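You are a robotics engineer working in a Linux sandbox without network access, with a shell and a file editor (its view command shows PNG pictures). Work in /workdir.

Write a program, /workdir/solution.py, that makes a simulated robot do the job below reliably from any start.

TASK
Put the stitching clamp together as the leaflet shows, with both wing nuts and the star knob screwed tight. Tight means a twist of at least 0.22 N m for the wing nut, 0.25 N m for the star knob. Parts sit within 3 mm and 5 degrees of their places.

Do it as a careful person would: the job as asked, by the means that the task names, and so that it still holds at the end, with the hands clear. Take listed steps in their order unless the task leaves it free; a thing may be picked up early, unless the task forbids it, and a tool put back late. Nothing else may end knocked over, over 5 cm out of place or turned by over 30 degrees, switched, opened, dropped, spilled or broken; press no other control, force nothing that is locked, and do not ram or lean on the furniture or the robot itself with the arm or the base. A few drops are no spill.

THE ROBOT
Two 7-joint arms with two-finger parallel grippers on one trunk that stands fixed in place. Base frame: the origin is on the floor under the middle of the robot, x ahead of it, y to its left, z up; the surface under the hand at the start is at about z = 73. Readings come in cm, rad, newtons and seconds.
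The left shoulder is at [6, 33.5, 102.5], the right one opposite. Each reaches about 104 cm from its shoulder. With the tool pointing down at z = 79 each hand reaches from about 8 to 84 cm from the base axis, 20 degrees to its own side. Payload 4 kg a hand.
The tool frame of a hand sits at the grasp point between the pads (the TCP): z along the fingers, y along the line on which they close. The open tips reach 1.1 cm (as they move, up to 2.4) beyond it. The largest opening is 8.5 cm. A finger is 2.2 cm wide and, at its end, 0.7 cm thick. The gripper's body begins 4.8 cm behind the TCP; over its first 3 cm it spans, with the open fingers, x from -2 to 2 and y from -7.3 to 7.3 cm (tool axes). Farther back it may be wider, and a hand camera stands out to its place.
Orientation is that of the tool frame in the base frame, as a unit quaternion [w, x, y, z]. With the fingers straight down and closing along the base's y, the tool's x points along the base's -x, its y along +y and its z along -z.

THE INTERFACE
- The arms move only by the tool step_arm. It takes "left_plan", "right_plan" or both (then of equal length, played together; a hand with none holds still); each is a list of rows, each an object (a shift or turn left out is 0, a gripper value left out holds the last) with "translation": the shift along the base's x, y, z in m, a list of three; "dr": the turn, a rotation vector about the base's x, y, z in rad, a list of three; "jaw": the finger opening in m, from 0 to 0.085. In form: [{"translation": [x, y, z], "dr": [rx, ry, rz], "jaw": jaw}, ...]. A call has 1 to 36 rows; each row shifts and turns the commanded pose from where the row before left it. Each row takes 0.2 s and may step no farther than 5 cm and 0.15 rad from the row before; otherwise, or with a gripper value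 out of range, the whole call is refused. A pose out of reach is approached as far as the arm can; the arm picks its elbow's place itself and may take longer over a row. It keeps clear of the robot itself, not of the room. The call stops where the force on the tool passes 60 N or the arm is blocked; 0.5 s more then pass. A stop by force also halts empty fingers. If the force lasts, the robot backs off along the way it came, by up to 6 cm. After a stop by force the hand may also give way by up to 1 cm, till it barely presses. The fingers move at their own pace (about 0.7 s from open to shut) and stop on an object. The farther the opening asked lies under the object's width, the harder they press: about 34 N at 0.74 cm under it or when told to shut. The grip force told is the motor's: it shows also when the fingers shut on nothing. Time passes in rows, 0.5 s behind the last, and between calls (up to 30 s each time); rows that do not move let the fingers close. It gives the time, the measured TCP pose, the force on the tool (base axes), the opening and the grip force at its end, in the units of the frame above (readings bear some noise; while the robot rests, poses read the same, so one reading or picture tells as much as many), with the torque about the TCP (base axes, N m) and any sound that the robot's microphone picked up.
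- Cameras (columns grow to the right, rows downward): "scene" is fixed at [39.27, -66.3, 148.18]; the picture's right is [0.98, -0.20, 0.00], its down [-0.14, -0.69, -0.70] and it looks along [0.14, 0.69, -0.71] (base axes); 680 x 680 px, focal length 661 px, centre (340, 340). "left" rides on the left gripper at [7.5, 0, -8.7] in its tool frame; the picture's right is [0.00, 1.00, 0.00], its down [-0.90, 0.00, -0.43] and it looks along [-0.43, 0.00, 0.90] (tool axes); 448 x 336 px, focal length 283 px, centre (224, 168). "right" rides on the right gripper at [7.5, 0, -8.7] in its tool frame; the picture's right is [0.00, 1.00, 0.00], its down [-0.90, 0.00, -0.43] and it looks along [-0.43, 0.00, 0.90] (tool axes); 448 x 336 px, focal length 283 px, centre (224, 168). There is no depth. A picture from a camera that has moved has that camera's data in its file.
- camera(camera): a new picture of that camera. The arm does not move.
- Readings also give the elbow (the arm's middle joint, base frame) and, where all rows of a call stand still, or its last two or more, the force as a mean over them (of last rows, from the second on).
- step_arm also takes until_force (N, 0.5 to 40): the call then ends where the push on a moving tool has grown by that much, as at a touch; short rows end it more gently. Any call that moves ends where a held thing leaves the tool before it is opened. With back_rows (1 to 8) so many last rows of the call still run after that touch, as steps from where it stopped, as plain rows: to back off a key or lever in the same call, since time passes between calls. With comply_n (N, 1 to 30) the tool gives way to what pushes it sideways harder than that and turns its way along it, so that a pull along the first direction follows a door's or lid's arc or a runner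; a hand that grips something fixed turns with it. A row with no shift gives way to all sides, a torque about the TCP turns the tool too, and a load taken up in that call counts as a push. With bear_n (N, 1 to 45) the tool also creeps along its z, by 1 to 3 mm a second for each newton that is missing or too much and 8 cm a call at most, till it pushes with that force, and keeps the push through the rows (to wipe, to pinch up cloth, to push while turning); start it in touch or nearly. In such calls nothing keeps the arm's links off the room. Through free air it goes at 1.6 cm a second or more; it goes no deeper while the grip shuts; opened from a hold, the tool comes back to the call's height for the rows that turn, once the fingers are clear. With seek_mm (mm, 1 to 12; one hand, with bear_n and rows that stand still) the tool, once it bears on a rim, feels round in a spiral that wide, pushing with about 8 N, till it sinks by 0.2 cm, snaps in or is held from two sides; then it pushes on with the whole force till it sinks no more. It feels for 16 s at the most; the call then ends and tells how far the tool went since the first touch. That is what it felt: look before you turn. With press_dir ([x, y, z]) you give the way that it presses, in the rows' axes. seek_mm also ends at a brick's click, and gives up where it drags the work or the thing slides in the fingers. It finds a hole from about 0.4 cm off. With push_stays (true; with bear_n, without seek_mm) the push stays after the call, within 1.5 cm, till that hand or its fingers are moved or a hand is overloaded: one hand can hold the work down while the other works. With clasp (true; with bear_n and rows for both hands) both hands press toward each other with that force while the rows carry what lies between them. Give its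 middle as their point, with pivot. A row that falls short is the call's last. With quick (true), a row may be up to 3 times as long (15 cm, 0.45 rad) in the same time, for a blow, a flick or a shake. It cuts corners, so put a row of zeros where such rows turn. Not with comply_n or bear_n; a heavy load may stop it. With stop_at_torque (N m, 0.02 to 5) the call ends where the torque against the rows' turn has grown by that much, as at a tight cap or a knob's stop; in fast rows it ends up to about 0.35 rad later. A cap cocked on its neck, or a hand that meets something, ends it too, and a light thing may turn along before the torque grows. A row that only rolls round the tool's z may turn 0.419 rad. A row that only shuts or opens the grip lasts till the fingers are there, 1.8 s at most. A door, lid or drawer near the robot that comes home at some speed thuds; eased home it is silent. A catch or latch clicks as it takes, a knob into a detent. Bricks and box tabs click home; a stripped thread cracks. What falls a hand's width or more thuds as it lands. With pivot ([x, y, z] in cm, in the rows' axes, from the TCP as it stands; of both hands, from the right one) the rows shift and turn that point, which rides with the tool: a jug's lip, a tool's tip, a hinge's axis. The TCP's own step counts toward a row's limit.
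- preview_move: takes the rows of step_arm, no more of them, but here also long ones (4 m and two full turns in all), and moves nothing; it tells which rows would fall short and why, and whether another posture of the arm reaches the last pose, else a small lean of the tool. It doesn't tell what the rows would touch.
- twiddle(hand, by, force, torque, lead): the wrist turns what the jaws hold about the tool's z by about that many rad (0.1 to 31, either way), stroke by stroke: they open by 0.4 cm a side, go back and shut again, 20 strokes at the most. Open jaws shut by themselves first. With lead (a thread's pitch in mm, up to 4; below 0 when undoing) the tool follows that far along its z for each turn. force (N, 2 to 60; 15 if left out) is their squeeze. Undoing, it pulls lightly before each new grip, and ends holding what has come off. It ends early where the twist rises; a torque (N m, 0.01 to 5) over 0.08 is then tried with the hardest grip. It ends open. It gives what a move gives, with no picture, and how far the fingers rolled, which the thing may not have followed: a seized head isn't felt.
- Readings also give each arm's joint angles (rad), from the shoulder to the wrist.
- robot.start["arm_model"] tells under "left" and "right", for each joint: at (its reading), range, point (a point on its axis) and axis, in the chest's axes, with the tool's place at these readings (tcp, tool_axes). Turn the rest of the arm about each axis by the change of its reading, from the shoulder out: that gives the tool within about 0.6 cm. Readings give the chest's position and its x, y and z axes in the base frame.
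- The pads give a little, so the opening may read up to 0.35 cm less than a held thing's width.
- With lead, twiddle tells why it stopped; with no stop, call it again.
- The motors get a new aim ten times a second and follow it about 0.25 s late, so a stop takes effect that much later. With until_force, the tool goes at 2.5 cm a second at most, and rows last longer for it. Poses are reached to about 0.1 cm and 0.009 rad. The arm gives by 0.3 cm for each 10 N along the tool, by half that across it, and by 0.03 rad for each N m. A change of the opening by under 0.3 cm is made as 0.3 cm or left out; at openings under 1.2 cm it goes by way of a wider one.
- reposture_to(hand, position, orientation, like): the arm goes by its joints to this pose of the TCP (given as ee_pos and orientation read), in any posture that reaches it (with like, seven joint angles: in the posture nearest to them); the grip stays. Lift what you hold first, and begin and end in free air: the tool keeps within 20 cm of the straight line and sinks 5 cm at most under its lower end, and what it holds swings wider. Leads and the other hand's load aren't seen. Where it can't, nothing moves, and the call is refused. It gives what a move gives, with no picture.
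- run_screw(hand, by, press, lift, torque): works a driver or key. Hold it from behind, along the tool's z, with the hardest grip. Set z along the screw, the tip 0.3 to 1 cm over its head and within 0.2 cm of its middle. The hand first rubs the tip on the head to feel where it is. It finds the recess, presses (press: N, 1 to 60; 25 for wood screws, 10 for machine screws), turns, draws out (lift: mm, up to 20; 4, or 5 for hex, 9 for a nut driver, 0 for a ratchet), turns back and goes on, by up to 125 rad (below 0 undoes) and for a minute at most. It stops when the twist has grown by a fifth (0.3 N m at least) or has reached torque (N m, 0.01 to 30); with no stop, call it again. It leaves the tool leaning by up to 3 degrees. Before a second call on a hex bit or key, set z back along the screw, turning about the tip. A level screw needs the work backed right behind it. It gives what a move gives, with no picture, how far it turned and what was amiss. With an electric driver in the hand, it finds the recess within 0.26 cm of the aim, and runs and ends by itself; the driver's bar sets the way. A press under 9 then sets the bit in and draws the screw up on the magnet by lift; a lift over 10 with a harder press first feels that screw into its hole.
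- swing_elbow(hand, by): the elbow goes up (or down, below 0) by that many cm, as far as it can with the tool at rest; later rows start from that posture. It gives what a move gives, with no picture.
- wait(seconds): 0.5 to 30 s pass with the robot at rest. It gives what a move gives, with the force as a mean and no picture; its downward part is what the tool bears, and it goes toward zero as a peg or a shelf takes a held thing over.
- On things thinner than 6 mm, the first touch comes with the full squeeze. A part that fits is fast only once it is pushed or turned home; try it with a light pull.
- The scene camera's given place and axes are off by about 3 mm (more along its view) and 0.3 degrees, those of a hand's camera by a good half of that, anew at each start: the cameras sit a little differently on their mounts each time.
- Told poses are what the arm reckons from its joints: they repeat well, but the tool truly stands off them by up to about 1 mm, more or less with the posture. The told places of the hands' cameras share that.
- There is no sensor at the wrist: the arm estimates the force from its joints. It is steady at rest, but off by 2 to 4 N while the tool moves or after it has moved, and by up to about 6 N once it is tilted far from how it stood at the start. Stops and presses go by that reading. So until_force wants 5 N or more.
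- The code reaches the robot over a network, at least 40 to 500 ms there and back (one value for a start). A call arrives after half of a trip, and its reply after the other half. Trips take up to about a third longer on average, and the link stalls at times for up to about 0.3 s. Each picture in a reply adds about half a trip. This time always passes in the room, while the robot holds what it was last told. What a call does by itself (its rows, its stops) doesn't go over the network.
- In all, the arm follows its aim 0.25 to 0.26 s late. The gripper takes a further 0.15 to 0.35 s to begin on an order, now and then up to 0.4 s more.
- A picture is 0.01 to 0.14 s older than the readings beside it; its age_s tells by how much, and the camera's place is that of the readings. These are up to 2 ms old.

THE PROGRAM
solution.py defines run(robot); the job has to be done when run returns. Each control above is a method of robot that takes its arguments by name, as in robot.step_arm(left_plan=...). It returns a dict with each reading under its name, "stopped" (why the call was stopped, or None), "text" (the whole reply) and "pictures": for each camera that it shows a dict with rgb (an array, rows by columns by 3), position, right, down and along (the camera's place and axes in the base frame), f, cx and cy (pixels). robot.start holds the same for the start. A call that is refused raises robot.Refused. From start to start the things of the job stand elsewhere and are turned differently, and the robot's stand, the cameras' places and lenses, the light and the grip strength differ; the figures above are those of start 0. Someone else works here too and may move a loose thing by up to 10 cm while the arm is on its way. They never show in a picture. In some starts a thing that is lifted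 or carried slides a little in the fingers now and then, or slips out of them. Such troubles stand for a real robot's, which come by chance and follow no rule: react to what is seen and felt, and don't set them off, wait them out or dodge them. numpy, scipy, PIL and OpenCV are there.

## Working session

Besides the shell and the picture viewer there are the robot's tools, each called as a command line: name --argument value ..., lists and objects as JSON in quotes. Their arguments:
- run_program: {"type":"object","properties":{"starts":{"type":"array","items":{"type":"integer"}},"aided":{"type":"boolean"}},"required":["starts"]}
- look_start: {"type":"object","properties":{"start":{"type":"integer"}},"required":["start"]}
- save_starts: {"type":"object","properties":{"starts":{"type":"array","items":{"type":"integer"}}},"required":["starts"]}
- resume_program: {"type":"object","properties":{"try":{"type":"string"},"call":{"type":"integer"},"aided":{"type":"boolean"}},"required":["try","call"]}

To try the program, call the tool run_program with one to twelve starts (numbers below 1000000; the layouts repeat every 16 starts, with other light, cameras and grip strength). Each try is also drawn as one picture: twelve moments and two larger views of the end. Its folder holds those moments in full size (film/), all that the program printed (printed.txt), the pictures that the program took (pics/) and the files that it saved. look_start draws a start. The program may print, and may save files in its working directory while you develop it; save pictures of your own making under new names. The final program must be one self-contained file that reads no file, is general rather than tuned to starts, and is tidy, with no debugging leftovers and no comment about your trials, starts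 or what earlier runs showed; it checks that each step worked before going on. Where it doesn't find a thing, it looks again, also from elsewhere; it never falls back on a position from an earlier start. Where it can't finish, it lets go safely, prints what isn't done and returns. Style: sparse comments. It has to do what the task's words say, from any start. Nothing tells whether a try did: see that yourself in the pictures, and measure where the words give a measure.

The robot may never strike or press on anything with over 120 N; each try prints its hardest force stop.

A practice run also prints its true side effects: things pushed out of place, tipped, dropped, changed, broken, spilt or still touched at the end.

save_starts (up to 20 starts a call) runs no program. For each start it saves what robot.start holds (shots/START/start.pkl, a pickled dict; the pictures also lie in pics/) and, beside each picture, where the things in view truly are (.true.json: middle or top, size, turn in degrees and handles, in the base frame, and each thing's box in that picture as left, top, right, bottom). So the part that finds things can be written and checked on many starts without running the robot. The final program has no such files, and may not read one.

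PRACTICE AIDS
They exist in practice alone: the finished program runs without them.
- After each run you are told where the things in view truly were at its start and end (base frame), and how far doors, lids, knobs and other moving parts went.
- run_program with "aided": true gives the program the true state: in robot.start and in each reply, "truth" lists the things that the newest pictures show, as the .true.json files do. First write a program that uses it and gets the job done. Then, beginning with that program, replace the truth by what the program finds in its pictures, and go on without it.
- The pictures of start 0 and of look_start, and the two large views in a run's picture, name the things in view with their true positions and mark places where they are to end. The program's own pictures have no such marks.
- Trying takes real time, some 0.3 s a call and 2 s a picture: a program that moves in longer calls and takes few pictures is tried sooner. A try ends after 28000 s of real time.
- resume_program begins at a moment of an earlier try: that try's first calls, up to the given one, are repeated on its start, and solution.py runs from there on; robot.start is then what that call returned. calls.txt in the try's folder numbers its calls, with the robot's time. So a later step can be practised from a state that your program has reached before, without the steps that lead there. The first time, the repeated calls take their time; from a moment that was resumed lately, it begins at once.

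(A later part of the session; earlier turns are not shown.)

```bash
cd /workdir/runs; sed -n 1,140p 014_start4/log.txt | grep -v "view [0-9]" | cut -c1-200
```

```text
STEP jaw pad 0
      4.7 l n15 [27.92 51.94 98.05] e[-0.08 -0.06  0.05] roll -1.58/-1.50 q6 1.05/1.06 ez144 w8.53 0.0 F[ 0.9 -0.4  0.8] Tz-0.04   
      8.4 l n0 [27.94 51.99 98.01] e[-0.06 -0.01  0.01] roll -1.54/-1.50 q6 1.05/1.05 ez145 w8.53 0.1 F[ 0.5  0.  -0.9] Tz-0.09 reposture  
      13.1 r n17 [ 28.   -52.02  98.  ] e[ 0.   -0.02  0.  ] roll 1.59/1.51 q6 1.06/1.06 ez145 w8.53 0.1 F[2.6 0.6 0.8] Tz0.01   
      16.2 r n0 [ 28.   -51.98  98.01] e[0.   0.02 0.01] roll 1.54/1.51 q6 1.05/1.06 ez144 w8.53 0.0 F[2.9 0.8 1.8] Tz-0.28 reposture  
      18.7 l n8 [44.39 43.64 92.92] e[ 0.03 -0.04 -0.  ] roll -2.15/-2.31 q6 1.16/1.21 ez139 w8.53 0.1 F[-0.1 -1.4  0.2] Tz-0.05   
      20.3 l n5 [51.4  29.67 92.89] e[ 0.04 -0.01 -0.03] roll -1.84/-2.02 q6 1.04/1.11 ez138 w8.53 0.1 F[0.5 1.2 1.1] Tz-0.06   
      22.0 l n5 [44.4  15.69 92.94] e[0.04 0.01 0.02] roll -1.62/-1.83 q6 0.80/0.89 ez141 w8.53 0.1 F[-0.4 -0.7 -0.3] Tz-0.01   
      23.6 l n5 [ 44.4   26.71 106.95] e[0.04 0.03 0.03] roll -1.75/-1.84 q6 1.35/1.39 ez143 w8.53 0.0 F[-0.9 -0.4  0.4] Tz0.06   
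      26.5 l n10 [27.97 52.04 98.03] e[-0.03  0.04  0.03] roll -1.55/-1.51 q6 1.06/1.06 ez144 w8.53 0.0 F[ 0.4 -0.1  0.1] Tz0.0   
      28.0 l n0 [27.97 52.05 98.04] e[-0.03  0.05  0.04] roll -1.53/-1.50 q6 1.06/1.06 ez144 w8.53 0.1 F[-0.2  0.2  0.3] Tz0.04 reposture  
      30.6 r n9 [ 44.44 -32.34  92.88] e[ 0.08  0.04 -0.04] roll 2.00/2.16 q6 1.00/1.06 ez141 w8.53 0.0 F[ 1.4 -0.4  0.3] Tz0.03   
      32.4 r n5 [ 51.38 -18.36  92.86] e[ 0.02  0.02 -0.06] roll 1.64/1.84 q6 0.91/0.99 ez139 w8.53 0.0 F[ 1.9 -1.3 -0.3] Tz0.12   
      34.1 r n5 [44.35 -4.36 92.9 ] e[-0.01  0.02 -0.02] roll 1.34/1.57 q6 0.71/0.79 ez140 w8.53 0.0 F[ 2.9 -1.2  2.3] Tz-0.13   
      35.7 r n5 [ 44.35 -15.4  106.93] e[-0.01 -0.02  0.01] roll 1.50/1.58 q6 1.22/1.26 ez144 w8.53 0.0 F[2.4 1.2 1. ] Tz0.1   
SURVEY board [47.28 5.67 74.50 y-91.1 t0.0] 0.82 base [51.32 6.36 74.50 y-91.1 t0.1] 0.8
   drilled jaw [40.31 6.80 76.87 y-91.2 t0.1] 0.84
   spacer [59.81 34.30 74.50 y-75.6 t0.1] 0.88
   shim [47.30 33.21 75.30 y-91.0 t0.0] 0.97
   jaw pad [38.29 33.37 75.30 y89.1 t0.0] 0.84
   leaflet [[-15.5, 20.3], [29.5, 20.4]]
   star knob [59.23 -5.69 74.50 y48.3 t0.0] 0.86
   wing nut [32.22 -8.30 74.50 y33.8 t0.0] 0.84
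   wing nut [43.03 -25.48 74.50 y162.0 t0.0] 0.82
   washer [37.40 -15.20 75.30 y0.1 t0.0] 0.94
   washer [37.29 -20.68 75.30 y0.4 t0.0] 0.93
   washer [37.19 -26.18 75.30 y-0.0 t0.0] 0.92
   spring [33.32 -22.82 74.45 y-3.1 t0.0] 0.72
      44.2 r n13 [ 27.94 -52.06  97.96] e[-0.06 -0.06 -0.04] roll 1.54/1.50 q6 1.05/1.05 ez145 w8.53 0.1 F[1.9 0.1 0. ] Tz0.14   
      46.1 r n0 [ 27.98 -52.02  97.97] e[-0.02 -0.02 -0.03] roll 1.52/1.49 q6 1.05/1.05 ez144 w8.53 0.0 F[2.  0.1 0.5] Tz0.14 reposture  
      48.5 l n8 [38.33 33.28 86.46] e[ 0.04 -0.09 -0.04] roll -1.48/-1.59 q6 0.66/0.66 ez142 w8.53 0.0 F[ 0.3 -0.6 -2. ] Tz0.09   
      50.7 l n6 [38.28 33.33 86.48] e[-0.01 -0.04 -0.02] roll -0.45/0.40 q6 0.91/0.66 ez137 w8.53 0.1 F[-0.3  0.   0.2] Tz0.05   
      52.9 l n5 [38.32 33.35 86.48] e[ 0.03 -0.02 -0.02] roll 0.76/2.00 q6 1.36/0.66 ez124 w8.53 0.0 F[ 0.6 -0.5  0.7] Tz-0.04   
  inspect jaw pad [38.32 33.28 75.30 y89.1 t0.0] 0.83
    preview left every row is in reach
  way jaw pad 1.1 left pitch 0.0 Grip(yaw=0, width=4.3, tips=0, spare=0.12, cost=0, along=0, skew=0) 6.3 [51.02 -8.64 77.48 y178.9 t0.0]
      56.7 l n12 [38.33 33.24 80.39] e[ 0.01 -0.04  0.  ] roll -0.93/-1.57 q6 0.54/0.44 ez138 w6.34 0.1 F[1.3 0.  0.8] Tz-0.07   
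  last look [38.33 33.32 75.31 y89.0 t0.1] 0.65 112
      57.8 l n2 [38.33 33.27 78.36] e[ 0.   -0.04 -0.04] roll -0.87/-1.56 q6 0.47/0.37 ez137 w6.34 0.0 F[0.7 0.6 0.8] Tz0.06   
      58.9 l n2 [38.32 33.31 77.46] e[-0.01 -0.   -0.04] roll -0.84/-1.57 q6 0.45/0.34 ez137 w6.34 0.1 F[-0.4  0.   0.4] Tz-0.02 {'until_force': 10}  
      60.9 l n2 [38.32 33.31 77.47] e[-0.01 -0.   -0.03] roll -0.84/-1.56 q6 0.45/0.33 ez137 w4.28 19.4 F[-0.2 -0.3  0.3] Tz-0.02   
      62.0 l n3 [38.35 33.27 78.48] e[ 0.02 -0.04 -0.02] roll -0.87/-1.56 q6 0.48/0.37 ez137 w4.28 20.1 F[ 0.3  0.8 -0.9] Tz-0.02   
      66.7 l n19 [48.62 -4.56 83.11] e[ 0.01  0.03 -0.03] roll 0.56/0.70 q6 1.00/1.01 ez131 w4.28 19.6 F[-0.5  0.8  0.4] Tz0.05   
  held [0.09 0.00 0.00 y-0.0 t0.1] 0.77 slid [0.11 0.00 -0.02 y-0.0 t0.2] 0.77
      68.2 l n3 [ 48.46 -12.61  83.1 ] e[ 0.01 -0.02 -0.04] roll 0.68/0.80 q6 1.15/1.16 ez127 w4.28 20.2 F[0.  0.8 0.4] Tz0.0   
  held [0.09 0.00 0.00 y-0.1 t0.2] 0.88 slid [0.11 0.00 -0.02 y-0.1 t0.1] 0.88
  base [51.33 6.34 74.49 y-90.9 t0.1] 0.89
      69.7 l n3 [51.2  -8.66 81.26] e[ 0.01  0.   -0.04] roll 0.61/0.73 q6 1.09/1.09 ez127 w4.28 20.0 F[-0.5 -0.2  0.5] Tz0.05   
      70.6 l n2 [51.19 -8.68 80.29] e[ 0.   -0.02 -0.01] roll 0.61/0.73 q6 1.07/1.07 ez127 w4.28 19.7 F[0.5 0.6 0.2] Tz0.02   
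      72.9 l n9 [51.26 -8.68 79.75] e[ 0.07 -0.02  0.29] roll 0.61/0.73 q6 1.06/1.07 ez126 w4.28 19.8 F[0.5 1.5 1.3] Tz0.03 {'until_force': 5} stopped in row 9 (left hand): the force on the tool chang
  touch depth 0.25
      74.0 l n3 [51.26 -8.69 79.73] e[ 0.   -0.01  0.4 ] roll 0.61/0.73 q6 1.06/1.06 ez126 w4.28 19.6 F[-1.3  2.6  6.6] Tz0.07 {'until_force': 10}  
  left to go 0.1
      75.8 l n2 [51.26 -8.68 79.74] e[0.   0.   0.41] roll 0.61/0.73 q6 1.06/1.06 ez126 w5.47 0.0 F[0.5 1.3 0.6] Tz0.01   
      77.0 l n3 [51.23 -8.69 84.23] e[-0.03 -0.01  0.03] roll 0.62/0.74 q6 1.15/1.16 ez128 w5.47 0.0 F[ 0.2 -0.7  0.5] Tz0.1   
      78.5 l n2 [51.04 -8.66 86.91] e[-0.05 -0.    0.04] roll 0.68/0.80 q6 1.20/1.20 ez129 w8.53 0.0 F[ 0.9 -0.6  0.1] Tz-0.11   
      80.8 l n6 [51.05 -8.7  86.9 ] e[-0.04 -0.04  0.03] roll -0.67/-1.20 q6 1.48/1.20 ez120 w8.53 0.1 F[-0.1  0.6  0. ] Tz-0.09   
  base [51.39 6.33 74.59 y-91.0 t0.1] 0.83
  on seat jaw pad [0.06 -0.03 0.04 y0.3 t0.4] 0.8
STEP spacer 0
      84.7 l n11 [55.74 34.23 88.47] e[-0.07 -0.01 -0.03] roll -1.21/-2.00 q6 1.41/0.97 ez124 w8.53 0.1 F[ 1.2 -0.7  0.4] Tz-0.07   
      86.6 l n5 [59.77 34.22 88.51] e[-0.04 -0.08  0.01] roll -0.51/-0.79 q6 1.10/1.05 ez134 w8.53 0.1 F[ 1.  -1.1 -0.6] Tz0.01   
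      88.8 l n6 [59.79 34.25 88.51] e[-0.02 -0.05  0.01] roll 0.65/1.20 q6 1.25/1.06 ez130 w8.53 0.1 F[ 0.7 -0.1 -0.6] Tz0.05   
  inspect spacer [59.86 34.29 74.49 y-75.7 t0.1] 0.79
    preview left every row is in reach
  way spacer 1.5 left pitch 0.0 Grip(yaw=0, width=5.0, tips=1.0, spare=0.9, cost=0.0, along=0, skew=0) 7.0 [51.51 13.83 76.35 y-91.0 t0.0]
      90.8 l n5 [59.73 34.24 82.01] e[-0.13 -0.05 -0.06] roll 1.01/1.80 q6 1.37/0.90 ez120 w7.06 0.0 F[ 1.5  0.4 -0.1] Tz0.04   
  last look [59.86 34.27 74.49 y-75.7 t0.1] 0.78 195
      91.9 l n2 [59.81 34.23 80.09] e[-0.05 -0.04  0.02] roll 1.00/1.80 q6 1.34/0.85 ez119 w7.06 0.1 F[0.1 0.3 0.6] Tz0.02   
      93.6 l n4 [59.79 34.24 77.52] e[-0.07 -0.03 -0.05] roll 0.98/1.80 q6 1.31/0.80 ez117 w7.06 0.0 F[1.  0.1 0.4] Tz-0.01 {'until_force': 10}  
      95.5 l n2 [59.8  34.24 77.56] e[-0.06 -0.03 -0.01] roll 0.98/1.80 q6 1.31/0.80 ez117 w5.0 19.9 F[0.2 0.3 0.2] Tz0.01   
      96.6 l n3 [59.81 34.25 78.57] e[-0.05 -0.02 -0.  ] roll 0.99/1.80 q6 1.32/0.82 ez118 w5.0 20.0 F[ 0.1  0.5 -1.2] Tz-0.04   
      99.0 l n8 [58.47 14.63 87.33] e[-0.06 -0.06  0.01] roll 1.18/1.89 q6 1.47/1.06 ez122 w5.0 19.6 F[ 1.2 -0.2 -1. ] Tz-0.06   
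  held [0.06 -0.01 -0.02 y-0.0 t0.2] 0.75 slid [0.08 -0.00 -0.06 y0.0 t0.4] 0.79
      100.9 l n5 [44.38 14.88 87.27] e[-0.15 -0.06 -0.05] roll 1.04/2.00 q6 1.32/0.82 ez127 w5.0 19.9 F[ 1.1 -0.2 -1.1] Tz-0.06   
  held [0.06 0.00 -0.02 y0.0 t0.2] 0.76 slid [0.08 -0.00 -0.06 y0.0 t0.4] 0.8
  base [51.36 6.31 74.48 y-90.9 t0.1] 0.86
      102.4 l n3 [51.42 13.76 87.07] e[-0.07 -0.08  0.03] roll 1.13/1.96 q6 1.40/0.94 ez124 w5.0 20.2 F[ 0.6  0.4 -2.2] Tz0.01   
      103.4 l n2 [51.43 13.77 86.06] e[-0.06 -0.07  0.02] roll 1.12/1.96 q6 1.38/0.91 ez124 w5.0 19.9 F[ 0.7  0.2 -1.6] Tz0.04   
      104.5 l n3 [51.48 13.87 85.99] e[-0.07 -0.04 -0.03] roll 1.12/1.96 q6 1.37/0.91 ez124 w5.0 19.1 F[ 0.6  0.4 -1.4] Tz0.04   
      106.7 l n8 [51.47 13.86 85.28] e[-0.08 -0.05  0.06] roll 1.11/1.97 q6 1.36/0.89 ez123 w5.0 19.2 F[ 0.2  0.3 -0.8] Tz0.13 {'until_force': 5}  
  touch depth 0.46
      110.6 l n17 [51.54 13.85 79.38] e[-0.01 -0.06  0.35] roll 1.06/1.96 q6 1.27/0.75 ez120 w5.0 19.1 F[-1.   1.4  7.1] Tz0.08 {'until_force': 10}  
  left to go 0.05
      112.4 l n2 [51.53 13.86 79.38] e[-0.02 -0.05  0.35] roll 1.06/1.96 q6 1.27/0.75 ez120 w6.26 0.1 F[0.6 0.9 0.9] Tz0.05   
      113.7 l n4 [51.46 13.8  89.98] e[-0.09 -0.11  0.04] roll 1.16/1.96 q6 1.43/1.01 ez126 w6.26 0.1 F[ 1.1 -1.6  0.4] Tz-0.03   
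      115.3 l n4 [51.43 13.69 88.28] e[-0.05 -0.12  0.04] roll 0.69/1.21 q6 1.10/0.97 ez134 w8.53 0.1 F[ 1.2 -0.4  1. ] Tz-0.01   
      117.6 l n6 [51.46 13.74 88.22] e[-0.02 -0.07 -0.02] roll -0.41/-0.79 q6 1.03/0.96 ez135 w8.53 0.1 F[0.5 0.  0.7] Tz0.0   
  base [51.39 6.32 74.56 y-90.9 t0.1] 0.72
  on seat spacer [-0.04 0.02 -0.07 y-0.2 t0.3] 0.71
STEP shim 0
      120.3 l n8 [47.19 33.15 87.99] e[-0.11 -0.06 -0.01] roll -1.15/-1.99 q6 1.19/0.82 ez130 w8.53 0.0 F[ 0.  -0.3  0.8] Tz-0.03   
      122.2 l n5 [47.2  33.13 88.04] e[-0.1  -0.08  0.04] roll -0.33/-0.39 q6 0.82/0.82 ez140 w8.53 0.0 F[1.  0.  0.5] Tz-0.01   
      124.4 l n6 [47.21 33.13 88.02] e[-0.09 -0.08  0.02] roll 0.73/1.60 q6 1.19/0.82 ez131 w8.53 0.1 F[ 1.3 -0.7 -0.2] Tz0.04   
  inspect shim [47.34 33.17 75.31 y-90.9 t0.1] 0.89
    preview left every row is in reach
  way shim 1.3 left pitch 0.0 Grip(yaw=0, width=5.0, tips=-0.2, spare=0.32, cost=0.0, along=0, skew=0) 7.0 [51.51 13.82 79.32 y-90.9 t0.0]
      126.0 l n3 [47.21 33.08 80.3 ] e[-0.14 -0.09  0.01] roll 0.60/1.57 q6 1.03/0.60 ez128 w7.06 0.1 F[1.6 0.2 0.6] Tz-0.01   
  last look [47.35 33.16 75.32 y-90.9 t0.2] 0.9 192
      127.1 l n2 [47.29 33.09 78.29] e[-0.06 -0.06 -0.01] roll 0.56/1.57 q6 1.01/0.55 ez126 w7.06 0.1 F[0.  1.4 0.3] Tz0.05   
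      128.2 l n2 [47.26 33.09 77.33] e[-0.09 -0.06 -0.05] roll 0.55/1.57 q6 0.99/0.52 ez126 w7.06 0.1 F[ 1.9 -0.7  0.7] Tz0.09 {'until_force': 10}  
      130.0 l n2 [47.26 33.09 77.31] e[-0.09 -0.06 -0.07] roll 0.55/1.57 q6 0.99/0.52 ez126 w5.0 20.1 F[ 1.9 -0.5  0.6] Tz0.09   
      131.2 l n3 [47.3  33.06 78.32] e[-0.05 -0.09 -0.06] roll 0.56/1.57 q6 1.00/0.55 ez127 w5.0 19.7 F[0.7 1.  0.3] Tz-0.05   
      133.2 l n7 [44.45 14.77 86.23] e[-0.08 -0.08  0.01] roll 1.12/2.01 q6 1.20/0.80 ez129 w5.0 19.3 F[ 0.7 -0.5  0.5] Tz0.03   
  held [0.03 0.01 -0.01 y0.1 t0.1] 0.86 slid [0.04 0.01 -0.04 y0.1 t0.2] 0.87
      135.3 l n5 [58.43 14.53 86.21] e[-0.1  -0.13 -0.01] roll 1.23/1.90 q6 1.38/1.05 ez124 w5.0 19.9 F[0.4 0.2 0.5] Tz-0.01   
  held [0.05 -0.01 -0.02 y0.0 t0.2] 0.86 slid [0.06 -0.01 -0.05 y0.0 t0.2] 0.88
  base [51.40 6.33 74.46 y-90.9 t0.1] 0.77
      136.9 l n3 [51.37 13.69 85.9 ] e[-0.14 -0.11 -0.04] roll 1.18/1.97 q6 1.28/0.90 ez126 w5.0 20.2 F[ 1.5  0.  -0.5] Tz-0.04   
      137.9 l n2 [51.42 13.7  84.88] e[-0.09 -0.1  -0.06] roll 1.17/1.97 q6 1.26/0.87 ez126 w5.0 20.1 F[0.8 0.3 0.2] Tz0.08   
```

```bash
cd /workdir/runs; for n in 0 3; do echo == $n; grep -v "^      " 014_start$n/log.txt | grep -v "preview.*every row" | grep -v "^  held\|^   [a-z]" | cut -c1-180; done
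```

```text
== 0
STEP jaw pad 0
SURVEY board [56.47 1.85 74.50 y-88.9 t0.0] 0.88 base [60.43 2.68 74.50 y-88.9 t0.1] 0.84
  inspect jaw pad [46.30 29.12 75.31 y90.9 t0.0] 0.76
  way jaw pad 1.7 left pitch 0.25 Grip(yaw=0, width=4.3, tips=0, spare=0.12, cost=0, along=0, skew=0) 6.3 [60.72 -12.31 77.48 y-178.9 t0.0]
  last look [46.35 29.14 75.31 y90.9 t0.0] 0.71 116
  base [60.42 2.69 74.40 y-88.9 t0.1] 0.9
  touch depth 0.13
  circle 0.12 sank 0.01
  circle 0.18 sank 0.02
  circle 0.24 sank -0.01
  circle 0.3 sank 0.0
  base [60.33 2.52 74.41 y-88.5 t0.1] 0.9
  touch depth 0.14
  circle 0.12 sank 0.0
  circle 0.18 sank 0.0
  circle 0.24 sank -0.01
  circle 0.3 sank 0.0
  base [60.23 2.40 74.38 y-88.0 t0.1] 0.88
  touch depth 0.1
  circle 0.12 sank 0.01
  circle 0.18 sank 0.02
  circle 0.24 sank 0.02
  circle 0.3 sank 0.02
TROUBLE the jaw pad doesn't go on
STEP jaw pad 1
  base [60.20 2.28 74.44 y-87.3 t0.1] 0.93
  on seat jaw pad [-0.01 -0.06 -0.34 y0.1 t0.3] 0.67
SURVEY board [56.47 1.88 74.50 y-88.9 t0.0] 0.89 base [60.21 2.26 74.50 y-87.4 t0.1] 0.86
  inspect jaw pad [47.04 23.26 74.50 y89.9 t0.0] 0.81
  way jaw pad 2.1 left pitch 0.25 Grip(yaw=0, width=4.3, tips=0, spare=0.12, cost=0, along=0, skew=0) 6.3 [60.88 -12.72 77.48 y-177.4 t0.0]
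  last look [47.09 23.27 74.51 y89.8 t0.1] 0.87 116
  base [60.18 2.25 74.41 y-87.4 t0.1] 0.87
  touch depth 0.24
  left to go 0.11
  base [60.22 2.21 74.45 y-87.3 t0.0] 0.81
  on seat jaw pad [0.04 -0.01 0.03 y0.6 t0.3] 0.82
STEP spacer 0
  inspect wing nut [66.30 3.65 74.49 y112.7 t0.0] 0.77
  way wing nut 6.2 left pitch 0.25 Grip(yaw=0, width=1.52, tips=0.25, spare=0.45, cost=0.0, along=0, skew=0) 2.5 [47.00 23.25 74.50 y120.0 t0.0]
  last look [66.32 3.64 74.48 y112.7 t0.0] 0.82 102
  inspect spacer [68.75 33.39 74.49 y36.1 t0.1] 0.77
  way spacer 1.7 left pitch 0.0 Grip(yaw=0, width=5.0, tips=1.0, spare=0.9, cost=0.0, along=0, skew=0) 7.0 [59.87 9.71 76.21 y-87.3 t0.0]
  last look [68.74 33.39 74.49 y36.0 t0.1] 0.7 195
  base [60.25 2.29 74.45 y-87.5 t0.0] 0.85
  touch depth 0.59
  left to go -0.03
  base [60.15 2.22 74.52 y-87.5 t0.2] 0.55
  on seat spacer [0.02 0.17 -0.06 y0.1 t0.7] 0.66
STEP shim 0
  inspect shim [55.32 29.31 75.29 y-89.0 t0.1] 0.72
  way shim 1.5 left pitch 0.0 Grip(yaw=0, width=5.0, tips=-0.2, spare=0.32, cost=0.0, along=0, skew=0) 7.0 [59.83 9.72 79.28 y-87.5 t0.0]
  last look [55.32 29.28 75.29 y-89.0 t0.2] 0.91 191
  base [60.16 2.17 74.51 y-87.6 t0.1] 0.77
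  touch depth 0.58
  left to go 0.01
  base [60.18 2.26 74.46 y-87.8 t0.0] 0.72
  on seat shim [0.03 0.05 0.02 y0.4 t0.6] 0.8
STEP spring 0
  inspect spring [70.87 -26.65 74.45 y4.1 t0.0] 0.79
  way spring 2.1 right pitch 0.0 Grip(yaw=0, width=1.38, tips=1.4, spare=0.8, cost=0, along=0, skew=0) 3.4 [60.37 -2.49 76.22 y2.2 t0.0]
  last look [70.87 -26.64 74.45 y-0.0 t0.0] 0.63 79
  base [60.25 2.23 74.47 y-87.4 t0.1] 0.86
  touch depth 0.61
  left to go 0.03
  base [60.25 2.25 74.43 y-87.5 t0.2] 0.78
  on seat spring [0.06 0.05 0.19 y-0.1 t1.1] 0.61
STEP drilled jaw 0
  inspect drilled jaw [49.44 2.70 76.87 y-88.8 t0.2] 0.89
  way drilled jaw 1.4 left pitch 0.0 Grip(yaw=0, width=5.0, tips=0.1, spare=0.9, cost=0, along=-1, skew=0) 7.0 [60.33 0.50 79.59 y-87.5 t0.0]
  last look [49.44 2.70 76.87 y-88.8 t0.1] 0.89 151
  base [60.30 2.29 74.43 y-87.7 t0.1] 0.8
  touch depth 0.57
  left to go 0.08
  base [60.17 2.27 74.46 y-87.6 t0.2] 0.43
TROUBLE the bolted jaw isn't where it was
STEP drilled jaw 1
  base [60.23 2.19 74.56 y-87.5 t0.2] 0.47
SURVEY board [56.47 1.88 74.50 y-88.8 t0.0] 0.92 base [60.33 2.25 74.50 y-87.8 t0.3] 0.51
  inspect drilled jaw [60.44 0.58 79.66 y-87.3 t0.3] 0.88
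  way drilled jaw 1.5 left pitch 0.0 Grip(yaw=0, width=5.0, tips=0.1, spare=0.9, cost=0, along=-1, skew=0) 7.0 [60.40 0.50 79.66 y-87.8 t0.0]
  last look [60.43 0.56 79.66 y-87.4 t0.2] 0.84 140
  base [60.32 2.29 74.43 y-87.7 t0.1] 0.78
  touch depth 0.51
  left to go 0.09
  base [60.22 2.27 74.49 y-87.6 t0.2] 0.44
TROUBLE the bolted jaw isn't where it was
STEP drilled jaw 2
  base [60.27 2.19 74.58 y-87.5 t0.2] 0.47
SURVEY board [56.50 1.87 74.50 y-88.9 t0.0] 0.88 base [59.87 2.15 75.83 y-86.7 t7.0] 0.46
TROUBLE the bolted jaw isn't found
STEP drilled jaw 3
SURVEY board [56.47 1.86 74.50 y-88.8 t0.0] 0.88 base [60.30 2.24 74.50 y-87.6 t0.1] 0.56
TROUBLE the drilled jaw isn't found
STEP drilled jaw 4
  base [60.28 2.16 74.63 y-87.5 t0.2] 0.46
SURVEY board [56.49 1.89 74.50 y-88.8 t0.0] 0.91 base [60.31 2.26 74.50 y-87.5 t0.1] 0.53
TROUBLE no camera can be brought near
STEP drilled jaw 5
  base [60.27 2.15 74.66 y-87.5 t0.2] 0.46
SURVEY board [56.48 1.88 74.50 y-88.8 t0.0] 0.91 base [60.44 2.25 74.50 y-87.5 t0.3] 0.49
TROUBLE the bolted jaw isn't found
END 4 real 1114
== 3
STEP jaw pad 0
SURVEY board [51.13 6.55 74.50 y-89.7 t0.0] 0.84 base [53.60 4.65 74.50 y90.8 t0.3] 0.79
  inspect jaw pad [41.53 34.06 75.30 y90.2 t0.0] 0.77
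  way jaw pad 1.0 left pitch 0.0 Grip(yaw=0, width=4.3, tips=0, spare=0.12, cost=0, along=0, skew=0) 6.3 [53.39 19.65 77.48 y-179.2 t0.0]
  last look [41.50 34.06 75.30 y90.2 t0.1] 0.91 112
  base [53.49 4.69 74.36 y90.7 t0.0] 0.9
  touch depth 0.22
  left to go 0.13
  base [53.49 4.68 74.36 y90.6 t0.1] 0.79
  on seat jaw pad [-0.07 0.03 0.05 y-0.4 t0.5] 0.79
STEP spacer 0
  inspect spacer [67.21 40.10 74.02 y-105.5 t16.1] 0.83
  way spacer 4.2 left pitch -0.5 Grip(yaw=0, width=5.0, tips=1.0, spare=0.9, cost=0.0, along=0, skew=0) 7.0 [59.75 27.25 74.50 y120.0 t0.0]
  last look [67.19 40.10 74.01 y-105.3 t16.4] 0.8 166
  inspect spacer [59.85 27.12 74.49 y119.7 t0.1] 0.72
  way spacer 1.9 left pitch 0.0 Grip(yaw=0, width=5.0, tips=1.0, spare=0.9, cost=0.0, along=0, skew=0) 7.0 [53.57 -2.82 76.12 y90.6 t0.0]
  last look [59.86 27.11 74.47 y119.7 t0.3] 0.65 195
  base [53.50 4.72 74.34 y90.6 t0.1] 0.86
  touch depth 0.54
  left to go 0.01
  base [53.53 4.65 74.42 y90.8 t0.1] 0.68
  on seat spacer [-0.03 -0.04 -0.02 y0.4 t0.3] 0.8
STEP shim 0
  inspect shim [50.51 34.09 75.29 y-89.9 t0.1] 0.88
  way shim 1.4 left pitch 0.0 Grip(yaw=0, width=5.0, tips=-0.2, spare=0.32, cost=0.0, along=0, skew=0) 7.0 [53.63 -2.85 79.18 y90.8 t0.0]
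  last look [50.53 34.10 75.28 y-90.0 t0.0] 0.85 192
  base [53.51 4.75 74.40 y90.7 t0.1] 0.85
  touch depth 0.57
  left to go 0.04
  base [53.53 4.65 74.41 y90.7 t0.1] 0.82
  on seat shim [0.09 -0.05 0.04 y-0.2 t0.7] 0.88
STEP spring 0
  inspect spring [54.97 -25.34 74.45 y-1.2 t0.0] 0.67
  identify spring [54.97 -25.34 74.45 y-1.2 t0.0] 0.67
  way spring 1.6 right pitch 0.0 Grip(yaw=0, width=1.38, tips=1.4, spare=0.8, cost=0, along=0, skew=0) 3.4 [53.47 9.40 76.17 y90.7 t0.0]
  last look [54.96 -25.32 74.46 y0.0 t0.1] 0.66 79
  base [53.59 4.69 74.51 y90.7 t0.1] 0.71
  touch depth 0.5
  left to go 0.0
  base [53.62 4.68 74.61 y90.8 t0.1] 0.74
  on seat spring [0.08 -0.04 0.07 y0.0 t0.5] 0.64
STEP drilled jaw 0
  inspect drilled jaw [44.15 7.61 76.88 y-89.8 t0.2] 0.72
  way drilled jaw 1.5 left pitch 0.0 Grip(yaw=0, width=5.0, tips=0.1, spare=0.9, cost=0, along=-1, skew=0) 7.0 [53.59 6.43 79.77 y90.8 t0.0]
  last look [44.13 7.61 76.89 y-89.9 t0.3] 0.62 139
  base [53.63 4.64 74.41 y90.9 t0.1] 0.77
  touch depth 0.06
  circle 0.12 sank 0.2
  left to go 0.12
  base [53.62 4.66 74.50 y90.3 t0.2] 0.46
TROUBLE the bolted jaw isn't where it was
STEP drilled jaw 1
  base [53.58 4.63 74.41 y90.8 t0.1] 0.5
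  on seat drilled jaw [-0.08 -0.10 0.07 y-0.0 t0.2] 0.91
STEP washer 0
  inspect washer [41.78 -25.38 75.30 y-0.1 t0.0] 0.89
  way washer 1.7 right pitch 0.0 Grip(yaw=0, width=2.35, tips=-0.3, spare=0.42, cost=0, along=0, skew=0) 4.3 [53.72 -6.12 81.35 y90.8 t0.0]
  last look [41.78 -25.36 75.31 y0.0 t0.1] 0.84 72
  base [53.76 4.62 74.49 y90.4 t0.1] 0.68
  touch depth 0.14
  circle 0.12 sank 0.21
  left to go 0.42
TROUBLE no camera can be brought near
STEP washer 1
SURVEY board [51.12 6.55 74.50 y-89.7 t0.0] 0.85 base [53.72 4.60 74.50 y91.2 t0.1] 0.7
  inspect washer [41.69 -19.90 75.30 y0.5 t0.0] 0.91
  way washer 1.7 right pitch 0.0 Grip(yaw=0, width=2.35, tips=-0.3, spare=0.42, cost=0, along=0, skew=0) 4.3 [53.95 -6.15 81.44 y-58.8 t0.0]
  last look [41.70 -19.89 75.29 y0.0 t0.0] 0.53 72
  base [53.78 4.72 74.47 y90.8 t0.1] 0.7
  touch depth 0.32
  left to go 0.75
  base [53.78 4.70 74.45 y90.8 t0.1] 0.71
  touch depth 0.44
  left to go 0.51
TROUBLE no camera can be brought near
STEP washer 2
SURVEY board [51.13 6.62 74.50 y-89.7 t0.0] 0.81 base [53.71 4.63 74.50 y91.0 t0.2] 0.76
  inspect washer [50.59 39.03 75.79 y0.5 t107.6] 0.54
  identify washer [50.59 39.03 75.79 y0.5 t107.6] 0.54
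  way washer 3.7 right pitch -0.5 Grip(yaw=0, width=2.35, tips=-0.3, spare=0.42, cost=0, along=0, skew=0) 4.3 [47.50 -17.75 74.50 y-30.0 t0.0]
  last look [50.60 39.36 75.79 y-80.3 t78.5] 0.15 60
TROUBLE the washer has been moved
STEP washer 3
SURVEY board [51.12 6.58 74.50 y-89.6 t0.0] 0.84 base [53.69 4.61 74.50 y91.1 t0.1] 0.72
TROUBLE no camera can be brought near
STEP washer 4
SURVEY board [51.14 6.57 74.50 y-89.7 t0.0] 0.85 base [53.71 4.61 74.50 y91.0 t0.1] 0.76
  inspect washer [41.68 -14.39 75.29 y0.5 t0.0] 0.85
  way washer 1.7 right pitch 0.0 Grip(yaw=0, width=2.35, tips=-0.3, spare=0.42, cost=0, along=0, skew=0) 4.3 [53.90 -6.14 81.44 y91.0 t0.0]
  last look [41.69 -14.38 75.29 y0.0 t0.0] 0.75 72
  base [53.84 4.63 74.53 y90.6 t0.1] 0.68
  touch depth 0.46
  left to go 0.75
  base [53.84 4.61 74.50 y90.6 t0.1] 0.66
  touch depth 0.5
  left to go 0.7
  base [53.85 4.58 74.50 y90.5 t0.1] 0.67
  touch depth 0.51
  left to go 0.7
TROUBLE the washer doesn't go on
STEP washer 5
SURVEY board [51.13 6.57 74.50 y-89.7 t0.0] 0.86 base [53.76 4.60 74.50 y91.2 t0.1] 0.72
  inspect washer [56.34 -9.89 75.52 y170.1 t96.5] 0.61
  identify washer [56.56 -11.24 75.66 y-85.1 t89.0] 0.61
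TROUBLE the washer can't be taken
END 5 real 1128
```

```bash
cd /workdir/runs; for n in 9; do echo == $n; grep -v "^      " 014_start$n/log.txt | grep -v "preview.*every row" | awk '/STEP washer 0/{p=1} p' | cut -c1-200; done
```

```text
== 9
STEP washer 0
  inspect washer [27.94 -42.35 75.30 y-0.1 t0.0] 0.95
  way washer 1.9 right pitch -0.25 Grip(yaw=0, width=2.35, tips=-0.3, spare=0.42, cost=0, along=0, skew=0) 4.3 [43.32 -19.38 81.49 y-125.6 t0.0]
  last look [27.95 -42.35 75.30 y0.0 t0.0] 0.71 68
  held [-0.07 -0.03 0.02 y0.0 t0.1] 0.75 slid [-0.21 -0.12 -0.12 y0.5 t0.9] 0.82
  held [-0.06 -0.02 0.02 y-0.0 t0.0] 0.74 slid [-0.31 -0.18 -0.23 y0.3 t1.2] 0.76
  base [44.34 -8.70 74.54 y84.3 t0.0] 0.77
  touch depth 0.56
  left to go 0.55
  held [-0.01 0.01 -0.00 y-0.1 t0.0] 0.74 slid [-0.25 -0.15 -0.25 y0.4 t1.3] 0.76
  held [-0.01 -0.01 0.00 y0.2 t0.2] 0.77 slid [-0.26 -0.16 -0.25 y0.6 t0.4] 0.83
  base [44.38 -8.68 74.49 y84.3 t0.1] 0.78
  touch depth 0.59
  left to go 0.59
  held [-0.00 -0.01 0.00 y0.2 t0.2] 0.75 slid [-0.25 -0.15 -0.24 y0.5 t0.5] 0.81
  held [-0.00 0.01 -0.00 y0.1 t0.0] 0.72 slid [-0.25 -0.15 -0.24 y0.6 t0.8] 0.73
  base [44.38 -8.68 74.51 y84.4 t0.1] 0.77
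  touch depth 0.58
  left to go 0.6
TROUBLE the washer doesn't go on
STEP washer 1
SURVEY board [37.45 -10.45 74.50 y-90.1 t0.0] 0.87 base [44.39 -8.73 74.50 y84.7 t0.2] 0.73
   leaflet [[-11.7, 17.1], [33.3, 16.3]]
   star knob [34.10 -40.38 74.50 y31.6 t0.0] 0.8
   wing nut [32.44 -34.80 74.50 y5.0 t0.0] 0.86
   washer [27.94 -31.40 75.30 y-0.4 t0.0] 0.95
   washer [27.92 -36.89 75.30 y-0.0 t0.0] 0.94
   wing nut [44.78 -29.51 74.50 y-4.7 t0.0] 0.84
   washer [27.58 -6.45 74.50 y0.2 t0.0] 0.85
  inspect washer [27.96 -31.39 75.30 y-0.3 t0.0] 0.95
  way washer 1.9 right pitch -0.25 Grip(yaw=0, width=2.35, tips=-0.3, spare=0.42, cost=0, along=0, skew=0) 4.3 [43.40 -19.44 81.44 y-65.3 t0.0]
  last look [27.95 -31.39 75.30 y0.0 t0.0] 0.85 68
  held [0.00 0.00 -0.00 y-0.2 t0.1] 0.78 slid [-0.37 0.21 -0.38 y-0.4 t2.3] 0.83
  held [-0.01 0.01 0.00 y0.1 t0.1] 0.7 slid [-0.36 0.21 -0.36 y-0.1 t1.5] 0.76
  base [44.40 -8.70 74.49 y84.5 t0.1] 0.79
  touch depth 0.09
  circle 0.12 sank 0.21
  left to go 0.46
TROUBLE no camera can be brought near
STEP washer 2
SURVEY board [37.52 -10.48 74.50 y-90.0 t0.0] 0.79 base [44.47 -8.76 74.50 y84.7 t0.1] 0.69
   leaflet [[-22.8, 14.6], [22.2, 14.6]]
   star knob [34.08 -40.40 74.50 y32.3 t0.0] 0.8
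   wing nut [32.45 -34.82 74.50 y5.3 t0.0] 0.85
   wing nut [44.81 -29.51 74.50 y-4.4 t0.0] 0.86
   washer [27.93 -36.91 75.30 y0.1 t0.0] 0.95
   washer [27.59 -6.46 74.50 y0.5 t0.0] 0.84
   examine [ 62.  -33.7  74.5] [('washer', '[60.02 -35.35 74.05 y0.6 t52.0]', 0.3, 0.0)]
  no look: the right arm has no clear way
   examine [ 65.8 -37.   74.5] [('washer', '[64.55 -35.92 73.96 y15.8 t55.6]', 0.75, 2.7)]
  inspect washer [27.67 -6.45 74.50 y0.5 t0.0] 0.85
  way washer 1.5 right pitch 0.0 Grip(yaw=0, width=2.35, tips=-0.3, spare=0.42, cost=0, along=0, skew=0) 4.3 [43.48 -19.47 81.44 y-35.3 t0.0]
  last look [27.64 -6.48 74.49 y0.0 t0.0] 0.8 72
TROUBLE the fingers didn't close on the washer
STEP washer 3
SURVEY board [37.44 -10.39 74.50 y-90.1 t0.0] 0.84 base [44.41 -8.73 74.50 y84.8 t0.1] 0.74
   leaflet [[-12.1, 17.0], [32.9, 16.6]]
   star knob [34.08 -40.37 74.50 y31.1 t0.0] 0.89
   wing nut [44.74 -29.51 74.50 y175.6 t0.0] 0.86
   wing nut [32.39 -34.79 74.50 y4.8 t0.0] 0.85
   washer [27.90 -36.88 75.30 y-0.0 t0.0] 0.96
   washer [27.57 -6.45 74.50 y0.2 t0.0] 0.84
   examine [ 27.6 -42.9  74.5] [('washer', '[27.91 -42.27 75.94 y28.7 t69.6]', 0.38, 0.8)]
   examine [28.  18.9 74.5] [('washer', '[29.00 18.15 75.59 y-111.6 t98.2]', 0.48, 1.1)]
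   examine [27.8 15.1 74.5] [('washer', '[27.35 16.08 75.30 y-1.4 t88.0]', 0.5, 1.2)]
   examine [ 33.7 -16.1  74.5] [('washer', '[33.60 -15.27 75.62 y2.0 t87.2]', 0.57, 1.4)]
  inspect washer [27.64 -6.47 74.50 y0.5 t0.0] 0.85
  way washer 1.5 right pitch 0.0 Grip(yaw=0, width=2.35, tips=-0.3, spare=0.42, cost=0, along=0, skew=0) 4.3 [43.44 -19.44 81.44 y-35.2 t0.0]
  last look [27.63 -6.47 74.50 y0.0 t0.0] 0.85 72
TROUBLE the fingers didn't close on the washer
STEP washer 4
SURVEY board [37.45 -10.47 74.50 y-90.1 t0.0] 0.85 base [44.54 -8.75 74.50 y85.2 t0.4] 0.67
   leaflet [[-11.6, 17.0], [33.4, 16.6]]
   star knob [34.04 -40.40 74.50 y31.6 t0.0] 0.8
   wing nut [32.44 -34.82 74.50 y4.7 t0.0] 0.86
   wing nut [44.80 -29.50 74.50 y-4.7 t0.0] 0.85
   washer [27.92 -36.90 75.30 y-0.1 t0.0] 0.95
   washer [27.61 -6.45 74.50 y-0.2 t0.0] 0.85
   examine [44.   8.3 74.5] [('washer', '[43.58 6.65 75.20 y-0.0 t57.3]', 0.57, 0.7)]
  inspect washer [43.54 6.75 75.08 y-1.6 t53.4] 0.54
  identify washer [43.14 6.72 75.53 y15.1 t57.0] 0.66
TROUBLE the washer can't be taken
STEP washer 5
SURVEY board [37.46 -10.48 74.50 y-90.1 t0.0] 0.88 base [44.45 -8.72 74.50 y85.0 t0.2] 0.73
   leaflet [[-11.6, 17.0], [33.4, 16.6]]
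   star knob [34.10 -40.37 74.50 y31.4 t0.0] 0.81
   wing nut [32.44 -34.80 74.50 y5.0 t0.0] 0.86
   washer [27.93 -36.87 75.30 y0.1 t0.0] 0.95
   wing nut [44.79 -29.51 74.50 y-4.7 t0.0] 0.87
   washer [27.60 -6.44 74.50 y0.1 t0.0] 0.86
   examine [44.   8.3 74.5] [('washer', '[43.72 7.14 75.30 y12.7 t54.2]', 0.61, 0.5)]
  inspect washer [43.54 7.13 75.19 y11.5 t53.0] 0.63
  identify washer [43.02 6.12 75.33 y12.2 t52.9] 0.68
TROUBLE the washer can't be taken
END 5 real 894
```

```bash
cd /workdir/runs; grep -n -B8 "didn't close" 014_start9/log.txt | cut -c1-230 | head -24; grep -n -A14 "way washer" 014_start9/log.txt | cut -c1-230 | head -40; grep -n "no look" -B3 014_start*/log.txt | cut -c1-200 | head -20
```

```text
427-    preview right every row is in reach
428-  way washer 1.5 right pitch 0.0 Grip(yaw=0, width=2.35, tips=-0.3, spare=0.42, cost=0, along=0, skew=0) 4.3 [43.48 -19.47 81.44 y-35.3 t0.0]
429-      514.2 r n4 [27.74 -6.44 79.63] e[0.07 0.01 0.05] roll -1.06/-1.94 q6 0.67/0.45 ez136 w4.35 0.0 F[ 0.  -0.5  0.1] Tz0.1   
430-      view 90
431-  last look [27.64 -6.48 74.49 y0.0 t0.0] 0.8 72
432-      515.7 r n2 [27.73 -6.46 77.65] e[0.09 0.02 0.07] roll -1.01/-1.95 q6 0.62/0.39 ez134 w4.35 0.0 F[0.5 0.6 0.1] Tz0.12   
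433-      516.9 r n2 [27.71 -6.44 77.  ] e[0.07 0.04 0.08] roll -0.99/-1.95 q6 0.61/0.37 ez134 w4.35 0.0 F[ 1.5 -1.   0.4] Tz0.1 {'until_force': 10}  
434-      518.8 r n2 [27.74 -6.43 77.07] e[0.1  0.05 0.15] roll -0.99/-1.95 q6 0.61/0.37 ez134 w0.0 33.9 F[ 0.1 -0.6  3.5] Tz0.12   
435:TROUBLE the fingers didn't close on the washer
--
499-    preview right every row is in reach
500-  way washer 1.5 right pitch 0.0 Grip(yaw=0, width=2.35, tips=-0.3, spare=0.42, cost=0, along=0, skew=0) 4.3 [43.44 -19.44 81.44 y-35.2 t0.0]
501-      605.6 r n3 [27.7  -6.37 79.63] e[0.06 0.1  0.05] roll -0.91/-1.96 q6 0.81/0.45 ez132 w4.35 0.0 F[ 0.  -0.1  0.9] Tz0.21   
502-      view 113
503-  last look [27.63 -6.47 74.50 y0.0 t0.0] 0.85 72
504-      607.1 r n2 [27.67 -6.44 77.63] e[0.04 0.03 0.05] roll -0.85/-1.96 q6 0.78/0.39 ez131 w4.35 0.1 F[ 0.5 -0.2  0.7] Tz0.1   
505-      608.3 r n2 [27.63 -6.4  76.99] e[0.   0.07 0.07] roll -0.83/-1.96 q6 0.77/0.37 ez131 w4.35 0.0 F[ 0.3 -0.2 -0.4] Tz0.16 {'until_force': 10}  
506-      610.2 r n2 [27.63 -6.36 77.07] e[0.   0.11 0.15] roll -0.83/-1.94 q6 0.77/0.36 ez131 w0.0 34.1 F[-0.9  0.3  4.4] Tz0.05   
507:TROUBLE the fingers didn't close on the washer
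254:  way washer 1.9 right pitch -0.25 Grip(yaw=0, width=2.35, tips=-0.3, spare=0.42, cost=0, along=0, skew=0) 4.3 [43.32 -19.38 81.49 y-125.6 t0.0]
255-      313.9 r n11 [ 28.89 -41.8   80.44] e[-0.04 -0.02 -0.12] roll 0.45/0.40 q6 0.56/0.57 ez140 w4.32 0.0 F[-0.5 -0.2  0.7] Tz0.2   
256-      view 53
257-  last look [27.95 -42.35 75.30 y0.0 t0.0] 0.71 68
258-      315.4 r n2 [ 28.53 -42.03  78.51] e[ 0.02 -0.   -0.11] roll 0.43/0.35 q6 0.48/0.49 ez139 w4.32 0.1 F[-1.3  0.5  1.2] Tz0.25   
259-      316.8 r n3 [ 28.3  -42.13  77.35] e[ 0.05  0.05 -0.1 ] roll 0.42/0.32 q6 0.43/0.44 ez138 w4.32 0.0 F[-0.7  0.   1.8] Tz-0.02 {'until_force': 10}  
260-      318.3 r n2 [ 28.3  -42.17  77.37] e[ 0.05  0.01 -0.08] roll 0.44/0.35 q6 0.43/0.44 ez138 w2.35 43.5 F[-1.3  0.6  0.9] Tz-0.03   
261-      319.6 r n3 [ 28.31 -42.19  78.39] e[ 0.06 -0.01 -0.06] roll 0.45/0.38 q6 0.47/0.48 ez139 w2.35 43.5 F[ 0.3 -0.3  0.3] Tz0.01   
262-      323.7 r n14 [ 39.6  -16.91  86.98] e[ 0.08  0.06 -0.08] roll -1.24/-1.58 q6 0.74/0.61 ez141 w2.35 43.6 F[0.7 0.4 0.7] Tz0.16   
263-      view 54
264-  held [-0.07 -0.03 0.02 y0.0 t0.1] 0.75 slid [-0.21 -0.12 -0.12 y0.5 t0.9] 0.82
265-      325.6 r n3 [ 47.51 -17.77  86.92] e[ 0.02 -0.02 -0.14] roll -1.24/-1.60 q6 0.87/0.71 ez139 w2.35 43.3 F[-0.6  0.7  1.1] Tz0.06   
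266-      view 55
267-  held [-0.06 -0.02 0.02 y-0.0 t0.0] 0.74 slid [-0.31 -0.18 -0.23 y0.3 t1.2] 0.76
268-  base [44.34 -8.70 74.54 y84.3 t0.0] 0.77
--
349:  way washer 1.9 right pitch -0.25 Grip(yaw=0, width=2.35, tips=-0.3, spare=0.42, cost=0, along=0, skew=0) 4.3 [43.40 -19.44 81.44 y-65.3 t0.0]
350-      418.1 r n7 [ 28.91 -31.91  80.54] e[-0.03  0.05 -0.01] roll 0.02/-0.26 q6 0.64/0.58 ez140 w4.35 0.0 F[0.3 0.8 0.7] Tz0.06   
351-      view 71
352-  last look [27.95 -31.39 75.30 y0.0 t0.0] 0.85 68
353-      419.6 r n2 [ 28.47 -31.71  78.61] e[-0.04  0.01 -0.01] roll 0.07/-0.23 q6 0.56/0.50 ez139 w4.35 0.0 F[0.2 0.  0.5] Tz0.09   
354-      421.1 r n3 [ 28.19 -31.59  77.48] e[-0.06 -0.02  0.04] roll 0.10/-0.21 q6 0.51/0.45 ez138 w4.35 0.0 F[ 0.6 -0.5  1.9] Tz0.12 {'until_force': 10}  
355-      422.8 r n2 [ 28.28 -31.61  77.48] e[ 0.03 -0.04  0.04] roll 0.10/-0.21 q6 0.52/0.46 ez138 w2.35 44.0 F[-0.6 -1.   4.3] Tz0.07   
356-      424.1 r n3 [ 28.28 -31.6   78.41] e[ 0.03 -0.03 -0.03] roll 0.08/-0.23 q6 0.56/0.50 ez138 w2.35 43.8 F[ 0.2 -0.1 -0.2] Tz-0.06   
357-      427.3 r n10 [ 39.56 -17.03  87.16] e[-0.04  0.02  0.04] roll -1.22/-1.57 q6 0.76/0.61 ez141 w2.35 44.4 F[1.  0.1 0.3] Tz-0.04   
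358-      view 72
359-  held [0.00 0.00 -0.00 y-0.2 t0.1] 0.78 slid [-0.37 0.21 -0.38 y-0.4 t2.3] 0.83
360-      429.1 r n3 [ 47.62 -17.82  87.1 ] e[ 0.05 -0.04 -0.02] roll -1.20/-1.57 q6 0.92/0.74 ez138 w2.35 44.1 F[ 0.2 -0.2  1. ] Tz0.18   
361-      view 73
362-  held [-0.01 0.01 0.00 y0.1 t0.1] 0.7 slid [-0.36 0.21 -0.36 y-0.1 t1.5] 0.76
363-  base [44.40 -8.70 74.49 y84.5 t0.1] 0.79
--
428:  way washer 1.5 right pitch 0.0 Grip(yaw=0, width=2.35, tips=-0.3, spare=0.42, cost=0, along=0, skew=0) 4.3 [43.48 -19.47 81.44 y-35.3 t0.0]
429-      514.2 r n4 [27.74 -6.44 79.63] e[0.07 0.01 0.05] roll -1.06/-1.94 q6 0.67/0.45 ez136 w4.35 0.0 F[ 0.  -0.5  0.1] Tz0.1   
430-      view 90
431-  last look [27.64 -6.48 74.49 y0.0 t0.0] 0.8 72
432-      515.7 r n2 [27.73 -6.46 77.65] e[0.09 0.02 0.07] roll -1.01/-1.95 q6 0.62/0.39 ez134 w4.35 0.0 F[0.5 0.6 0.1] Tz0.12   
433-      516.9 r n2 [27.71 -6.44 77.  ] e[0.07 0.04 0.08] roll -0.99/-1.95 q6 0.61/0.37 ez134 w4.35 0.0 F[ 1.5 -1.   0.4] Tz0.1 {'until_force': 10}  
434-      518.8 r n2 [27.74 -6.43 77.07] e[0.1  0.05 0.15] roll -0.99/-1.95 q6 0.61/0.37 ez134 w0.0 33.9 F[ 0.1 -0.6  3.5] Tz0.12   
435-TROUBLE the fingers didn't close on the washer
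014_start9/log.txt-413-   examine [ 62.  -33.7  74.5] [('washer', '[60.02 -35.35 74.05 y0.6 t52.0]', 0.3, 0.0)]
014_start9/log.txt-414-      497.3 r n4 [ 52.81 -36.27  87.49] e[ 0.03 -0.06 -0.01] roll -1.68/-2.00 q6 0.95/0.90 ez137 w8.53 0.0 F[ 0.2 -0.1 -0.4] Tz0.2   
014_start9/log.txt-415-      view 85
014_start9/log.txt:416:  no look: the right arm has no clear way
```

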